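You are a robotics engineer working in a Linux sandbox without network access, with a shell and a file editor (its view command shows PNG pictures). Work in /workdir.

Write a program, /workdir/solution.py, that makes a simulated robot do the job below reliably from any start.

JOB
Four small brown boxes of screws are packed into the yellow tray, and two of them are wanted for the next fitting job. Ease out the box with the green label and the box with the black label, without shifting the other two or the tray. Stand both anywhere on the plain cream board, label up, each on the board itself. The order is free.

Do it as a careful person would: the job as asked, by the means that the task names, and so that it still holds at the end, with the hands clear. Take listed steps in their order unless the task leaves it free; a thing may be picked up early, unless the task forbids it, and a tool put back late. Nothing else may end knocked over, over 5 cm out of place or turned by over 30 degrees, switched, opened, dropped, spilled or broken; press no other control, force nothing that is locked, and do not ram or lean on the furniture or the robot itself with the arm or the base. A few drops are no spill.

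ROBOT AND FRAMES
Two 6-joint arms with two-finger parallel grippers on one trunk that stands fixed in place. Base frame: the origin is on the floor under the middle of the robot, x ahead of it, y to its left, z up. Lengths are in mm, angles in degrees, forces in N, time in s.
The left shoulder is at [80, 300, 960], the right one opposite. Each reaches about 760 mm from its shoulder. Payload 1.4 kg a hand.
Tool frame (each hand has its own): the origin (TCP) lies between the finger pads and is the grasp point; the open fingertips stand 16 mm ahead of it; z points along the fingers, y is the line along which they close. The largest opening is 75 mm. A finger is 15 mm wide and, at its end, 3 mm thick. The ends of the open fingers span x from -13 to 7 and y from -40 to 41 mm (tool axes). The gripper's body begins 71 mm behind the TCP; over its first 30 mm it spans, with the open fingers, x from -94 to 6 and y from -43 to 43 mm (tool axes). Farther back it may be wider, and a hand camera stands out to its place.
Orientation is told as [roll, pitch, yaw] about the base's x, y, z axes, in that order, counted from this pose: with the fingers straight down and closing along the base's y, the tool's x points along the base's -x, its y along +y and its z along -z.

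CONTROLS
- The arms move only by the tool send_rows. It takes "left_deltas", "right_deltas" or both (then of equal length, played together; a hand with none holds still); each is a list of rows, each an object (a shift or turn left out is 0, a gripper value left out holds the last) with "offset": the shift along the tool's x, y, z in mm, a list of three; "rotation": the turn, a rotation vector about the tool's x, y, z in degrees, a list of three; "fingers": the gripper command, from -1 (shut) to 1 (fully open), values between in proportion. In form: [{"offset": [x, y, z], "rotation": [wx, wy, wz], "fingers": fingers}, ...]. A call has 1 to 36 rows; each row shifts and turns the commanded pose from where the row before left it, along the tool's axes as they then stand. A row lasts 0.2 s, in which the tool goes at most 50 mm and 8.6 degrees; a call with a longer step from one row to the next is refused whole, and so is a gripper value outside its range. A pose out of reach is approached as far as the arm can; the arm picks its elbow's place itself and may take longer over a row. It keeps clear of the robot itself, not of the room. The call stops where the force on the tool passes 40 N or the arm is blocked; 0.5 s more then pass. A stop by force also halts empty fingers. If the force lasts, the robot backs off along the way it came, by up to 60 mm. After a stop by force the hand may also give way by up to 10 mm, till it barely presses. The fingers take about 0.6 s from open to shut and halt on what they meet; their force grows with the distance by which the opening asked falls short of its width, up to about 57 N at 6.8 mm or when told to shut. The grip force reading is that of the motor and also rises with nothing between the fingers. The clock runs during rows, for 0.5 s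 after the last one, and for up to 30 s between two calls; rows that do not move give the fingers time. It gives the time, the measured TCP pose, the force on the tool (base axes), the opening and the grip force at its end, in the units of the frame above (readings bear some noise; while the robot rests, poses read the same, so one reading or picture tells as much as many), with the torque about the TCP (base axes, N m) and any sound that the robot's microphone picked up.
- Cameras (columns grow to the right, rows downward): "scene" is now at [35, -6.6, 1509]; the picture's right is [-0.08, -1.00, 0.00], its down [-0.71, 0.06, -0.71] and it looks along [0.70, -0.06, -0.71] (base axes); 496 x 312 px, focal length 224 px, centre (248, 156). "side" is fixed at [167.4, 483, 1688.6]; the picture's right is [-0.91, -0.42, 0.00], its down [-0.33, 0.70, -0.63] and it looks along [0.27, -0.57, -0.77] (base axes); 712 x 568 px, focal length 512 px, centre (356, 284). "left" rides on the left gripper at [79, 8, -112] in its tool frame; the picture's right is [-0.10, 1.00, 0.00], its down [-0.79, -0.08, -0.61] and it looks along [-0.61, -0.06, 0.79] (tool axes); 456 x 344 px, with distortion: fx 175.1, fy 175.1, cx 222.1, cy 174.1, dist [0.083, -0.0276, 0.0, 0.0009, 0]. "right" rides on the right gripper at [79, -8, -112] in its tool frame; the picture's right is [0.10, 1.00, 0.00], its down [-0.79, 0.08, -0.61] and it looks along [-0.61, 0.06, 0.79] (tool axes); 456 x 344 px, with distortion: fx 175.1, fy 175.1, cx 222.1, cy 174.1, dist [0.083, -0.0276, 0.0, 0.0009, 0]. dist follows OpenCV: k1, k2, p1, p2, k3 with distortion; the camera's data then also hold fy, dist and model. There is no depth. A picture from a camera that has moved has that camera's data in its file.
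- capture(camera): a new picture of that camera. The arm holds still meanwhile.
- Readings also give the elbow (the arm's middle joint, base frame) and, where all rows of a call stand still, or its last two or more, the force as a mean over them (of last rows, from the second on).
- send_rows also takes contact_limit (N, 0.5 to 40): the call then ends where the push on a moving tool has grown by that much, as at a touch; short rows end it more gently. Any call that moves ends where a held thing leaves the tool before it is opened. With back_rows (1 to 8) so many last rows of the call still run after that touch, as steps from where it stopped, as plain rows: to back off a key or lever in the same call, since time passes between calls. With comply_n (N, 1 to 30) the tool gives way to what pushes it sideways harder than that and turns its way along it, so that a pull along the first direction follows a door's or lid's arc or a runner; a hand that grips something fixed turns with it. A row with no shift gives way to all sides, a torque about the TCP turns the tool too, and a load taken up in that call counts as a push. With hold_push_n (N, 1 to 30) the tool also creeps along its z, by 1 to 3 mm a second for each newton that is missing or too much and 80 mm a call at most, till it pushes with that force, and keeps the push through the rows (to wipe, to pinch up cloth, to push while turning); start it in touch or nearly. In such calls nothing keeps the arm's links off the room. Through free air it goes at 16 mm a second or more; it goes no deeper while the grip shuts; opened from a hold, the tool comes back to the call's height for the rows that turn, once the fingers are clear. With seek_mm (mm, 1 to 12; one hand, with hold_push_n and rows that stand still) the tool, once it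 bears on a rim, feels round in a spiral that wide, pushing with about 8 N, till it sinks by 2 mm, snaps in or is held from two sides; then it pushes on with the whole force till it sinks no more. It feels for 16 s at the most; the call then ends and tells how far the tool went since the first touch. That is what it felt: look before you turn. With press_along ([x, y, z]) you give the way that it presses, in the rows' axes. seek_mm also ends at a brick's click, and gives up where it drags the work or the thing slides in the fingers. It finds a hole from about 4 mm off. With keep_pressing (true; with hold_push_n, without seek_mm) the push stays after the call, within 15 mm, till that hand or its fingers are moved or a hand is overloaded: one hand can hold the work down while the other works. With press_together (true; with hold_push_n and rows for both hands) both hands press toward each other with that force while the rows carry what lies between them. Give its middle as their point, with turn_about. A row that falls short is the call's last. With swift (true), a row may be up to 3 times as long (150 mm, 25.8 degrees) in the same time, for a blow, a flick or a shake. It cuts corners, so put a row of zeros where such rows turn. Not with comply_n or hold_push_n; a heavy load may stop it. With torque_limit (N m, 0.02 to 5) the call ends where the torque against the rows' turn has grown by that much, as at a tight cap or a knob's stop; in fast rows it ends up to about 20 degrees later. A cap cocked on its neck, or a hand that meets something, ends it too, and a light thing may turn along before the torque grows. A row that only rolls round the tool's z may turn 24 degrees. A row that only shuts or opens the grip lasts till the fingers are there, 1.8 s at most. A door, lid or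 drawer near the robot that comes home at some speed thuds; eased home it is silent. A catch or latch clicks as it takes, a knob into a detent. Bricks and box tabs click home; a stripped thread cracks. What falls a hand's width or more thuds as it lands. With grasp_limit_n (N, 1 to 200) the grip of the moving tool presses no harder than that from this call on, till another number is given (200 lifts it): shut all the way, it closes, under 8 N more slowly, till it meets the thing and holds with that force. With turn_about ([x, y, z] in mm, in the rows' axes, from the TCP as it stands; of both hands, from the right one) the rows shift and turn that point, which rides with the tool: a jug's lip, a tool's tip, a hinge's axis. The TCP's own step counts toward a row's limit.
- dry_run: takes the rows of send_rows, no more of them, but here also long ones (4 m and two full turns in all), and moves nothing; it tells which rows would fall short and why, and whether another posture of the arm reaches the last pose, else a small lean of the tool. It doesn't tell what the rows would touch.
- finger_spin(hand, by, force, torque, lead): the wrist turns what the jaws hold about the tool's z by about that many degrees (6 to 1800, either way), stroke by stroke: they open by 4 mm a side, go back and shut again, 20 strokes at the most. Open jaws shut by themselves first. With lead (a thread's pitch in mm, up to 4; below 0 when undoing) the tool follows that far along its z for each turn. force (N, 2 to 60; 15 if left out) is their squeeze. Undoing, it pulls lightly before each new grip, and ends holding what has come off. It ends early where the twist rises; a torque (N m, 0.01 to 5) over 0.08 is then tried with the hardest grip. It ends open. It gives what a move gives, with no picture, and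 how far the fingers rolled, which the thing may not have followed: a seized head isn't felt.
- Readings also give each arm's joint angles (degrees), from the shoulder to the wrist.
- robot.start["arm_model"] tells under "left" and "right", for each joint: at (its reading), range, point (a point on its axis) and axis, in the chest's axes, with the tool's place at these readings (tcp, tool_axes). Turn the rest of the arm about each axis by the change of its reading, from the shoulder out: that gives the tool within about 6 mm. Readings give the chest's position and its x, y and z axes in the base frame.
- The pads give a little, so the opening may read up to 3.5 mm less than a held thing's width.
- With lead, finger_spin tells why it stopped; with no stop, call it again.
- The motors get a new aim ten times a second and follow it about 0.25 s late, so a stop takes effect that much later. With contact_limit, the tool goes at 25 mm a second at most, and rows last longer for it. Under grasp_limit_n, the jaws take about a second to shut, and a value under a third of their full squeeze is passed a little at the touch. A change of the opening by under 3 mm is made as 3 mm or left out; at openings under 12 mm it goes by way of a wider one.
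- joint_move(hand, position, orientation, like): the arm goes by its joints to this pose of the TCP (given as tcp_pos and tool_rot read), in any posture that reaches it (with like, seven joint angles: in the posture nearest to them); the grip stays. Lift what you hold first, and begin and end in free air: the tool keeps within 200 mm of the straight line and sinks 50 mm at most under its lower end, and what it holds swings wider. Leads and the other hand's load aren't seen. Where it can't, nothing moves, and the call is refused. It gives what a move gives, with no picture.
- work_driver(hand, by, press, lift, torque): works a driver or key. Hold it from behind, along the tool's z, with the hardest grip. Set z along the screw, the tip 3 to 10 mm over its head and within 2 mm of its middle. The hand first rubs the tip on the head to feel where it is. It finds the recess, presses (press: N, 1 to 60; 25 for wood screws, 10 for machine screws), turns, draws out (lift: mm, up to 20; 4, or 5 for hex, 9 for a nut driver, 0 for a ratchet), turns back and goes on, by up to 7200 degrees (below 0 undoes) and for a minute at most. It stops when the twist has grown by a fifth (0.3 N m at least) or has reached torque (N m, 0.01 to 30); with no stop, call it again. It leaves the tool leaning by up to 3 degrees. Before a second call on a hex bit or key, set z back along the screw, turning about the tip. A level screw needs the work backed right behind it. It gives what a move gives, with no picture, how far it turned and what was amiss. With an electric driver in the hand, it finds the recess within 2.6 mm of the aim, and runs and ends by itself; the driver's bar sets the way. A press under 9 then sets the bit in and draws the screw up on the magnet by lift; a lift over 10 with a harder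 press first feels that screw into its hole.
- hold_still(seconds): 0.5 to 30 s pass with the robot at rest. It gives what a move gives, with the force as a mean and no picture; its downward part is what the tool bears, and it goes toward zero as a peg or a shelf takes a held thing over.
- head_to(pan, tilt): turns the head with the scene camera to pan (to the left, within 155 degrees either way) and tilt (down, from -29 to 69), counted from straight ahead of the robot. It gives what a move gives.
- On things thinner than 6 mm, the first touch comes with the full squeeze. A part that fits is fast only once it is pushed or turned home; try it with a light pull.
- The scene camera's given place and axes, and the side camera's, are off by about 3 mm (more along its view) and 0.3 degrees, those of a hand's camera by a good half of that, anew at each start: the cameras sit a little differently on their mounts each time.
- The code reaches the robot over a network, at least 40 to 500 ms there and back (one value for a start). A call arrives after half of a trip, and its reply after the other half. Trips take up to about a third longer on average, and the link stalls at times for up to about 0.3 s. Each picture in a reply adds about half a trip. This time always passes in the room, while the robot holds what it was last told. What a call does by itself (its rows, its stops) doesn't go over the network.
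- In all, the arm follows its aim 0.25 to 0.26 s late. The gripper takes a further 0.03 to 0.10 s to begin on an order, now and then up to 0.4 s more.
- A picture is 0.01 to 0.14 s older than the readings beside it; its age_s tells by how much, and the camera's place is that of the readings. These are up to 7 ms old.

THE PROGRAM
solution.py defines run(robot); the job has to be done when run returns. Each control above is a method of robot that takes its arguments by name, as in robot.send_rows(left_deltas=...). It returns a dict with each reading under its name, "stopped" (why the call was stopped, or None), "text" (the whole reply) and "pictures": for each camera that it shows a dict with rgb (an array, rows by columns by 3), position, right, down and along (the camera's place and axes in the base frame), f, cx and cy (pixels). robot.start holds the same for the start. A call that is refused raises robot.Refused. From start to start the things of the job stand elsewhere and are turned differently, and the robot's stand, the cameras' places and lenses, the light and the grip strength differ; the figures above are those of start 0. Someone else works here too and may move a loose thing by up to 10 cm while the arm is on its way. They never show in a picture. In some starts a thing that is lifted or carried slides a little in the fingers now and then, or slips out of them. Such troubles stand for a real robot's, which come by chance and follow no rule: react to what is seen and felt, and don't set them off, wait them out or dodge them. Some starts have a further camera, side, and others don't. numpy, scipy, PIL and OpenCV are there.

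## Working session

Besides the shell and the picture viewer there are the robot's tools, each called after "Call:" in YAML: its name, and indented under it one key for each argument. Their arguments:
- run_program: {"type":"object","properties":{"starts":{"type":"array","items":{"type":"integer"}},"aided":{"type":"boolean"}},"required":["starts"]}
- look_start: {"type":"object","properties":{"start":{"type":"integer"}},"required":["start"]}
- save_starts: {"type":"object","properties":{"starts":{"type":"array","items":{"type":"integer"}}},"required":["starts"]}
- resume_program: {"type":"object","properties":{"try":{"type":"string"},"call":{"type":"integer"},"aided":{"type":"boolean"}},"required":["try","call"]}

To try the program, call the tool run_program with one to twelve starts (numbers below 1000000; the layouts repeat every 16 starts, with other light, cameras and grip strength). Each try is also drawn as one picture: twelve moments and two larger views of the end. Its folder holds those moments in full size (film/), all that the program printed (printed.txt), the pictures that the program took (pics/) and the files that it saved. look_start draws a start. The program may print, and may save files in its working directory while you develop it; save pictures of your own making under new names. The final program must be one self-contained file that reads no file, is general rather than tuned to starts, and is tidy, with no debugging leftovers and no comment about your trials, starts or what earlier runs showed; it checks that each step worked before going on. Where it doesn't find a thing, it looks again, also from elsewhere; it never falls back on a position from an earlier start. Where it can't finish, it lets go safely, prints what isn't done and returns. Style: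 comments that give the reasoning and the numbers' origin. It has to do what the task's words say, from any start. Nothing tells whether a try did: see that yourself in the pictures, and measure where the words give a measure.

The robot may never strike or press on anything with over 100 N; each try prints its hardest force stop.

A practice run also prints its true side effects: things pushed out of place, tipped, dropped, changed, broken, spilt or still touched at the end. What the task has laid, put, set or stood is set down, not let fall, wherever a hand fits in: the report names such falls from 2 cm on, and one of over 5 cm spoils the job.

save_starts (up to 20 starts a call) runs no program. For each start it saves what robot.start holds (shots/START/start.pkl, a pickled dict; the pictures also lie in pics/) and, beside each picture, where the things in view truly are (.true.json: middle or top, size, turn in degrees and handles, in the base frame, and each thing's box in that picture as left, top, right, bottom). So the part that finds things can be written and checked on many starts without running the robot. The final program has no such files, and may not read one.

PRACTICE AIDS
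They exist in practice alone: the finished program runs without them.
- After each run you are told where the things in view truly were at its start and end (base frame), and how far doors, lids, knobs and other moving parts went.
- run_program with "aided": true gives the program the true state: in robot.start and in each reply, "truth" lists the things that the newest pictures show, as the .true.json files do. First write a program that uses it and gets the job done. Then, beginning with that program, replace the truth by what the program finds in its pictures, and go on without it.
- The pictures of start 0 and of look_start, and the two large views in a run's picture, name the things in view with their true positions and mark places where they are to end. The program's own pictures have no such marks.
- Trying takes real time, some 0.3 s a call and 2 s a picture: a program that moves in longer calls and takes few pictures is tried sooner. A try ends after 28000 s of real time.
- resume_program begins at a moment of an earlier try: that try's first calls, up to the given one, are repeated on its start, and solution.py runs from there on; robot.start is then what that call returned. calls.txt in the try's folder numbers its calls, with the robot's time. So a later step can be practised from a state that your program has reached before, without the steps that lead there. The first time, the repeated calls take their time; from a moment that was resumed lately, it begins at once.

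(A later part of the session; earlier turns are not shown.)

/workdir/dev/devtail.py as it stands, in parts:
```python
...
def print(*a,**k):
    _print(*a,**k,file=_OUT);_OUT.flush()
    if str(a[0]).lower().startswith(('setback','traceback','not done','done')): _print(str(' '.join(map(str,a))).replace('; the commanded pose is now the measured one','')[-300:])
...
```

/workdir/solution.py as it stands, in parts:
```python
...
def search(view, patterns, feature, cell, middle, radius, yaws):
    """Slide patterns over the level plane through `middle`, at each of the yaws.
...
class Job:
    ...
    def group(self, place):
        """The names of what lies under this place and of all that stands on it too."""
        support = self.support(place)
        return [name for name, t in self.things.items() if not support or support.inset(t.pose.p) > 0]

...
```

View /workdir/pics/m0.png

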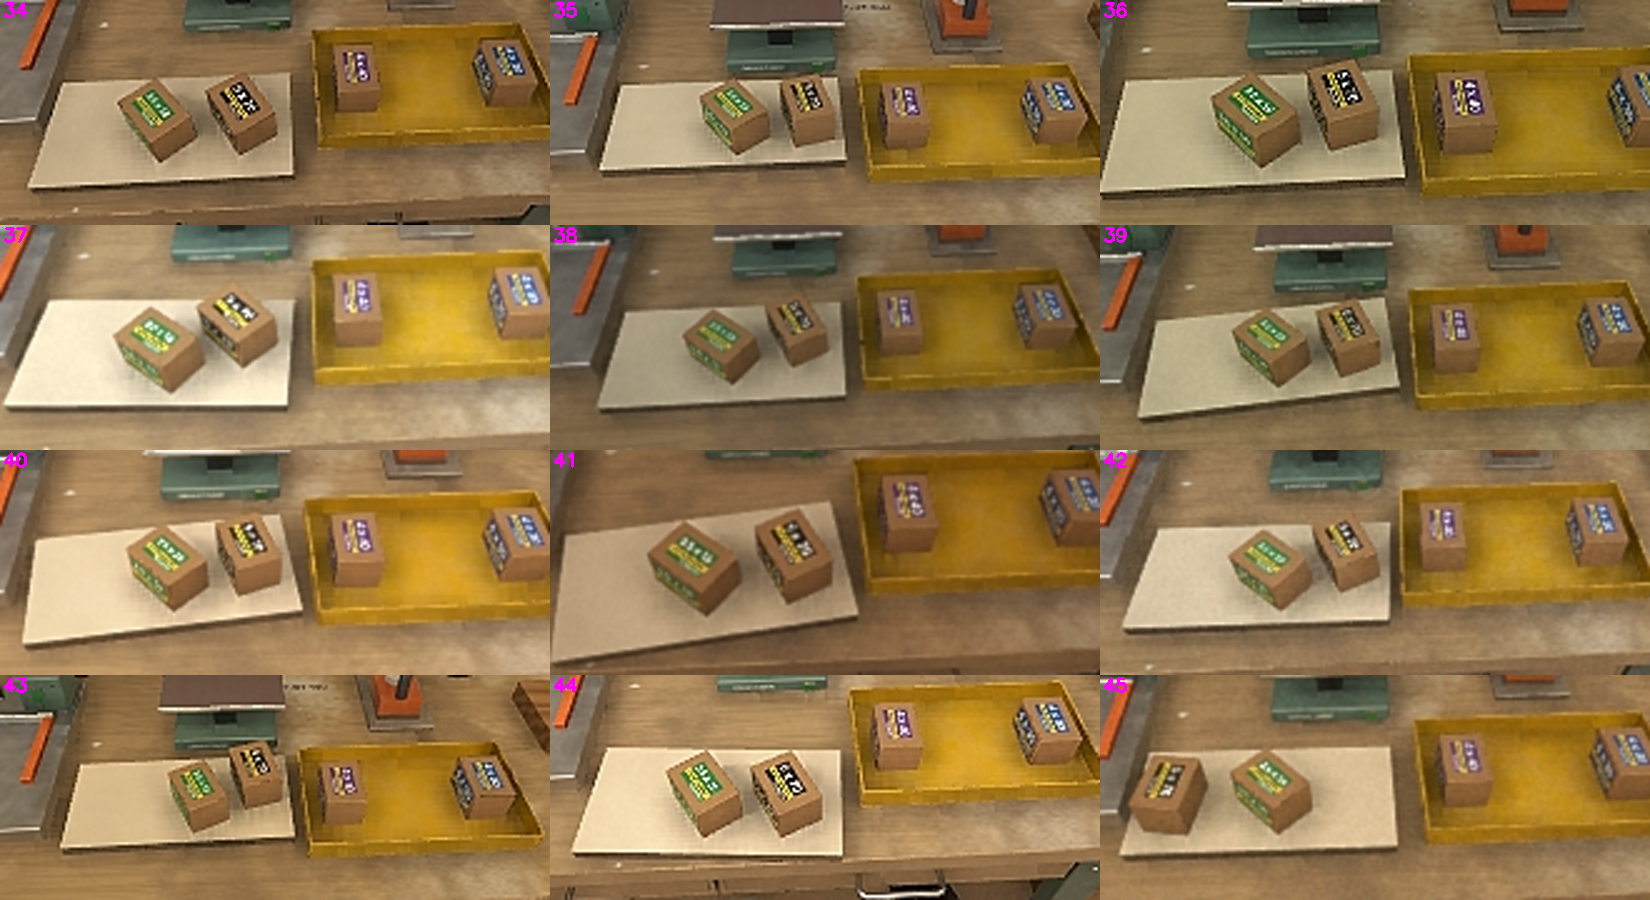

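View /workdir/runs/026_start45/film.png

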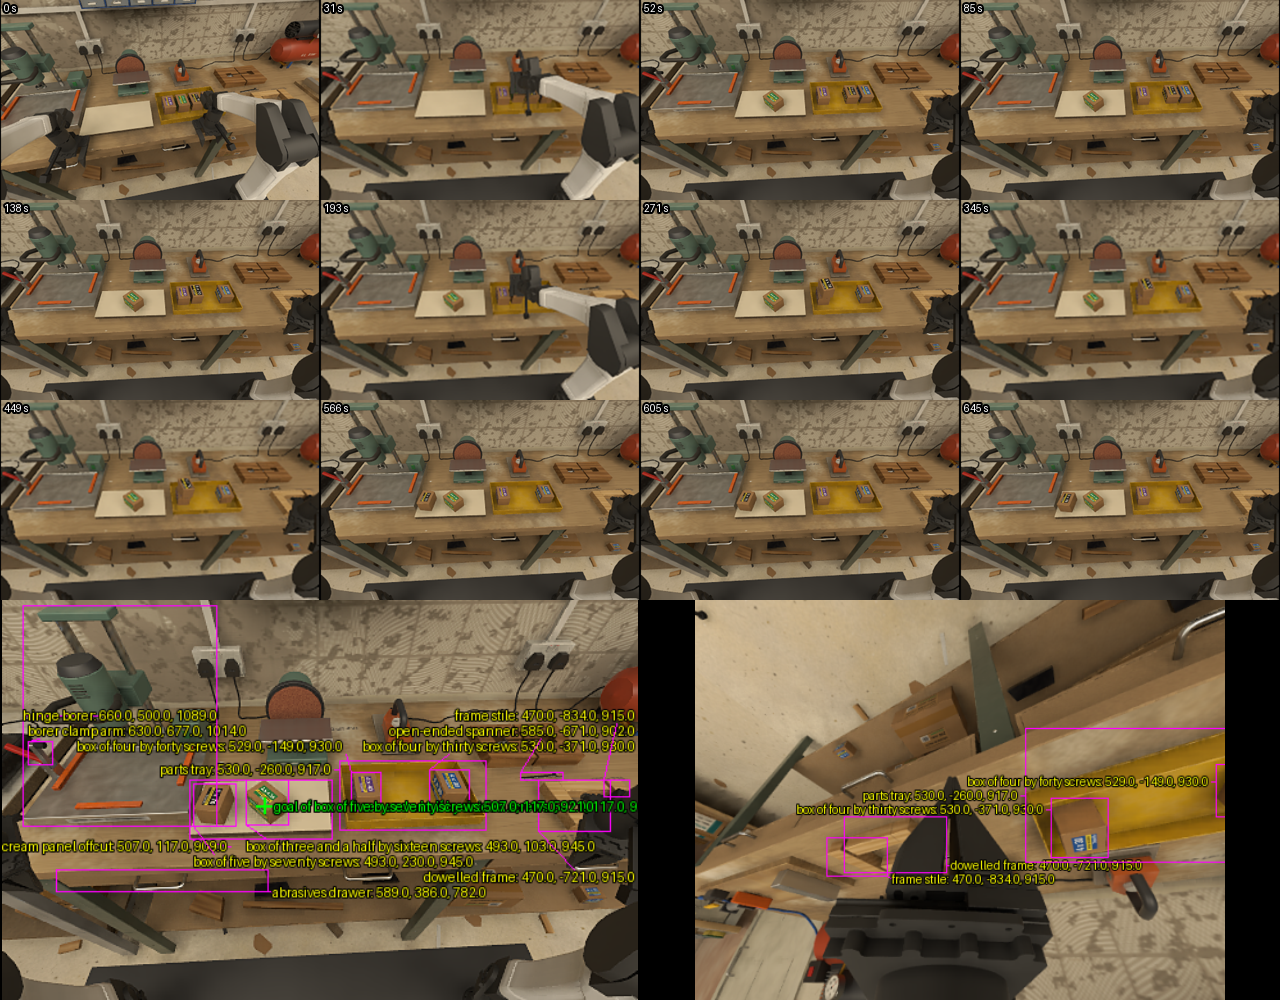

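```bash
cd /workdir/runs && python3 - <<'E'
import glob,re,collections
lifts=collections.Counter();slips=collections.Counter();per=[]
for f in sorted(glob.glob('0*/dev.txt')):
    run=int(f[:3])
    if run<8: continue
    name=None;inlift=False;L=collections.Counter();S=collections.Counter();force=None;rows=[]
    for l in open(f):
        m=re.search(r'plan (green|black)',l)
        if m: name=m.group(1);inlift=False
        m=re.search(r'gap ([\d.]+) ([\d.]+)',l)
        if m and float(m.group(1))>50 and float(m.group(2))>8: force=float(m.group(2))
        if 'lift miss' in l and not inlift and name: inlift=True;L[name]+=1
        if l.startswith('Setback') and 'left the tool' in l and name:
            if not inlift: L[name]+=1
            S[name]+=1;rows.append(force)
    lifts+=L;slips+=S
    if S: per.append((f[:-8],dict(L),dict(S),rows))
print('lifts',dict(lifts),'slips',dict(slips))
for p in per: print(*p)
E
grep -rn "GRIP_FORCE =" /workdir/runs/0{03,05,07,09,11,13,15}*/solution.py 2>/dev/null | sed 's/#.*//' | awk -F'[/:]' '{print substr($4,1,3),$NF}' | uniq
```

```text
lifts {'black': 103, 'green': 146} slips {'black': 22, 'green': 24}
008_start2 {'black': 2} {'black': 2} [25.9, 8.2]
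009_start2 {'green': 1, 'black': 2} {'black': 1} [21.7]
009_start3 {'green': 1, 'black': 2} {'black': 1} [20.7]
010_start12 {'green': 2, 'black': 2} {'green': 1, 'black': 1} [21.3, 20.8]
010_start17 {'green': 1, 'black': 4} {'black': 3} [20.5, 25.9, 26.4]
010_start18 {'green': 2} {'green': 1} [21.3]
011_start17 {'black': 2} {'black': 1} [20.9]
018_start1004 {'green': 3} {'green': 2} [21.8, 20.6]
018_start1007 {'green': 1} {'green': 1} [21.0]
019_start1001 {'green': 3} {'green': 1} [20.3]
020_start1001 {'green': 3, 'black': 5} {'black': 4} [22.3, 22.6, 22.5, 21.6]
020_start1004 {'green': 3} {'green': 1} [20.9]
020_start1013 {'green': 12} {'green': 4} [21.5, 21.7, 21.7, 22.6]
021_start1019 {'green': 5, 'black': 2} {'green': 3, 'black': 1} [26.2, 25.8, 20.8, 21.2]
022_start1018 {'green': 3, 'black': 2} {'green': 1, 'black': 1} [22.6, 23.3]
023_start1013 {'green': 5, 'black': 1} {'green': 2} [21.8, 22.1]
023_start1014 {'green': 1, 'black': 3} {'black': 1} [25.9]
023_start1016 {'green': 3, 'black': 1} {'green': 1} [21.1]
023_start1018 {'green': 4, 'black': 2} {'green': 2, 'black': 1} [23.7, 23.8, 23.4]
024_start1014 {'green': 1, 'black': 4} {'black': 2} [25.6, 25.2]
025_start1003 {'green': 2, 'black': 3} {'black': 2} [20.0, 20.6]
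025_start1006 {'green': 2, 'black': 1} {'green': 1} [21.9]
025_start1007 {'green': 5, 'black': 1} {'green': 2} [21.8, 21.5]
025_start1014 {'green': 2, 'black': 4} {'green': 1, 'black': 1} [25.2, 25.7]
005 GRIP_FORCE = 30.0
007 GRIP_FORCE = 25.0  
009 GRIP_FORCE = 25.0  
011 GRIP_FORCE = 25.0  
013 GRIP_FORCE = 25.0  
015 GRIP_FORCE = 25.0  
```

```bash
cd /workdir && md5sum solution.py runs/026_start45/solution.py && grep -c "left the tool" runs/026_start*/printed.txt
```

```text
f1c106ae77ad34de3044b859178ad8db  solution.py
f1c106ae77ad34de3044b859178ad8db  runs/026_start45/solution.py
runs/026_start34/printed.txt:2
runs/026_start35/printed.txt:1
runs/026_start36/printed.txt:0
runs/026_start37/printed.txt:0
runs/026_start38/printed.txt:0
runs/026_start39/printed.txt:1
runs/026_start40/printed.txt:2
runs/026_start41/printed.txt:1
runs/026_start42/printed.txt:1
runs/026_start43/printed.txt:0
runs/026_start44/printed.txt:0
runs/026_start45/printed.txt:7
```

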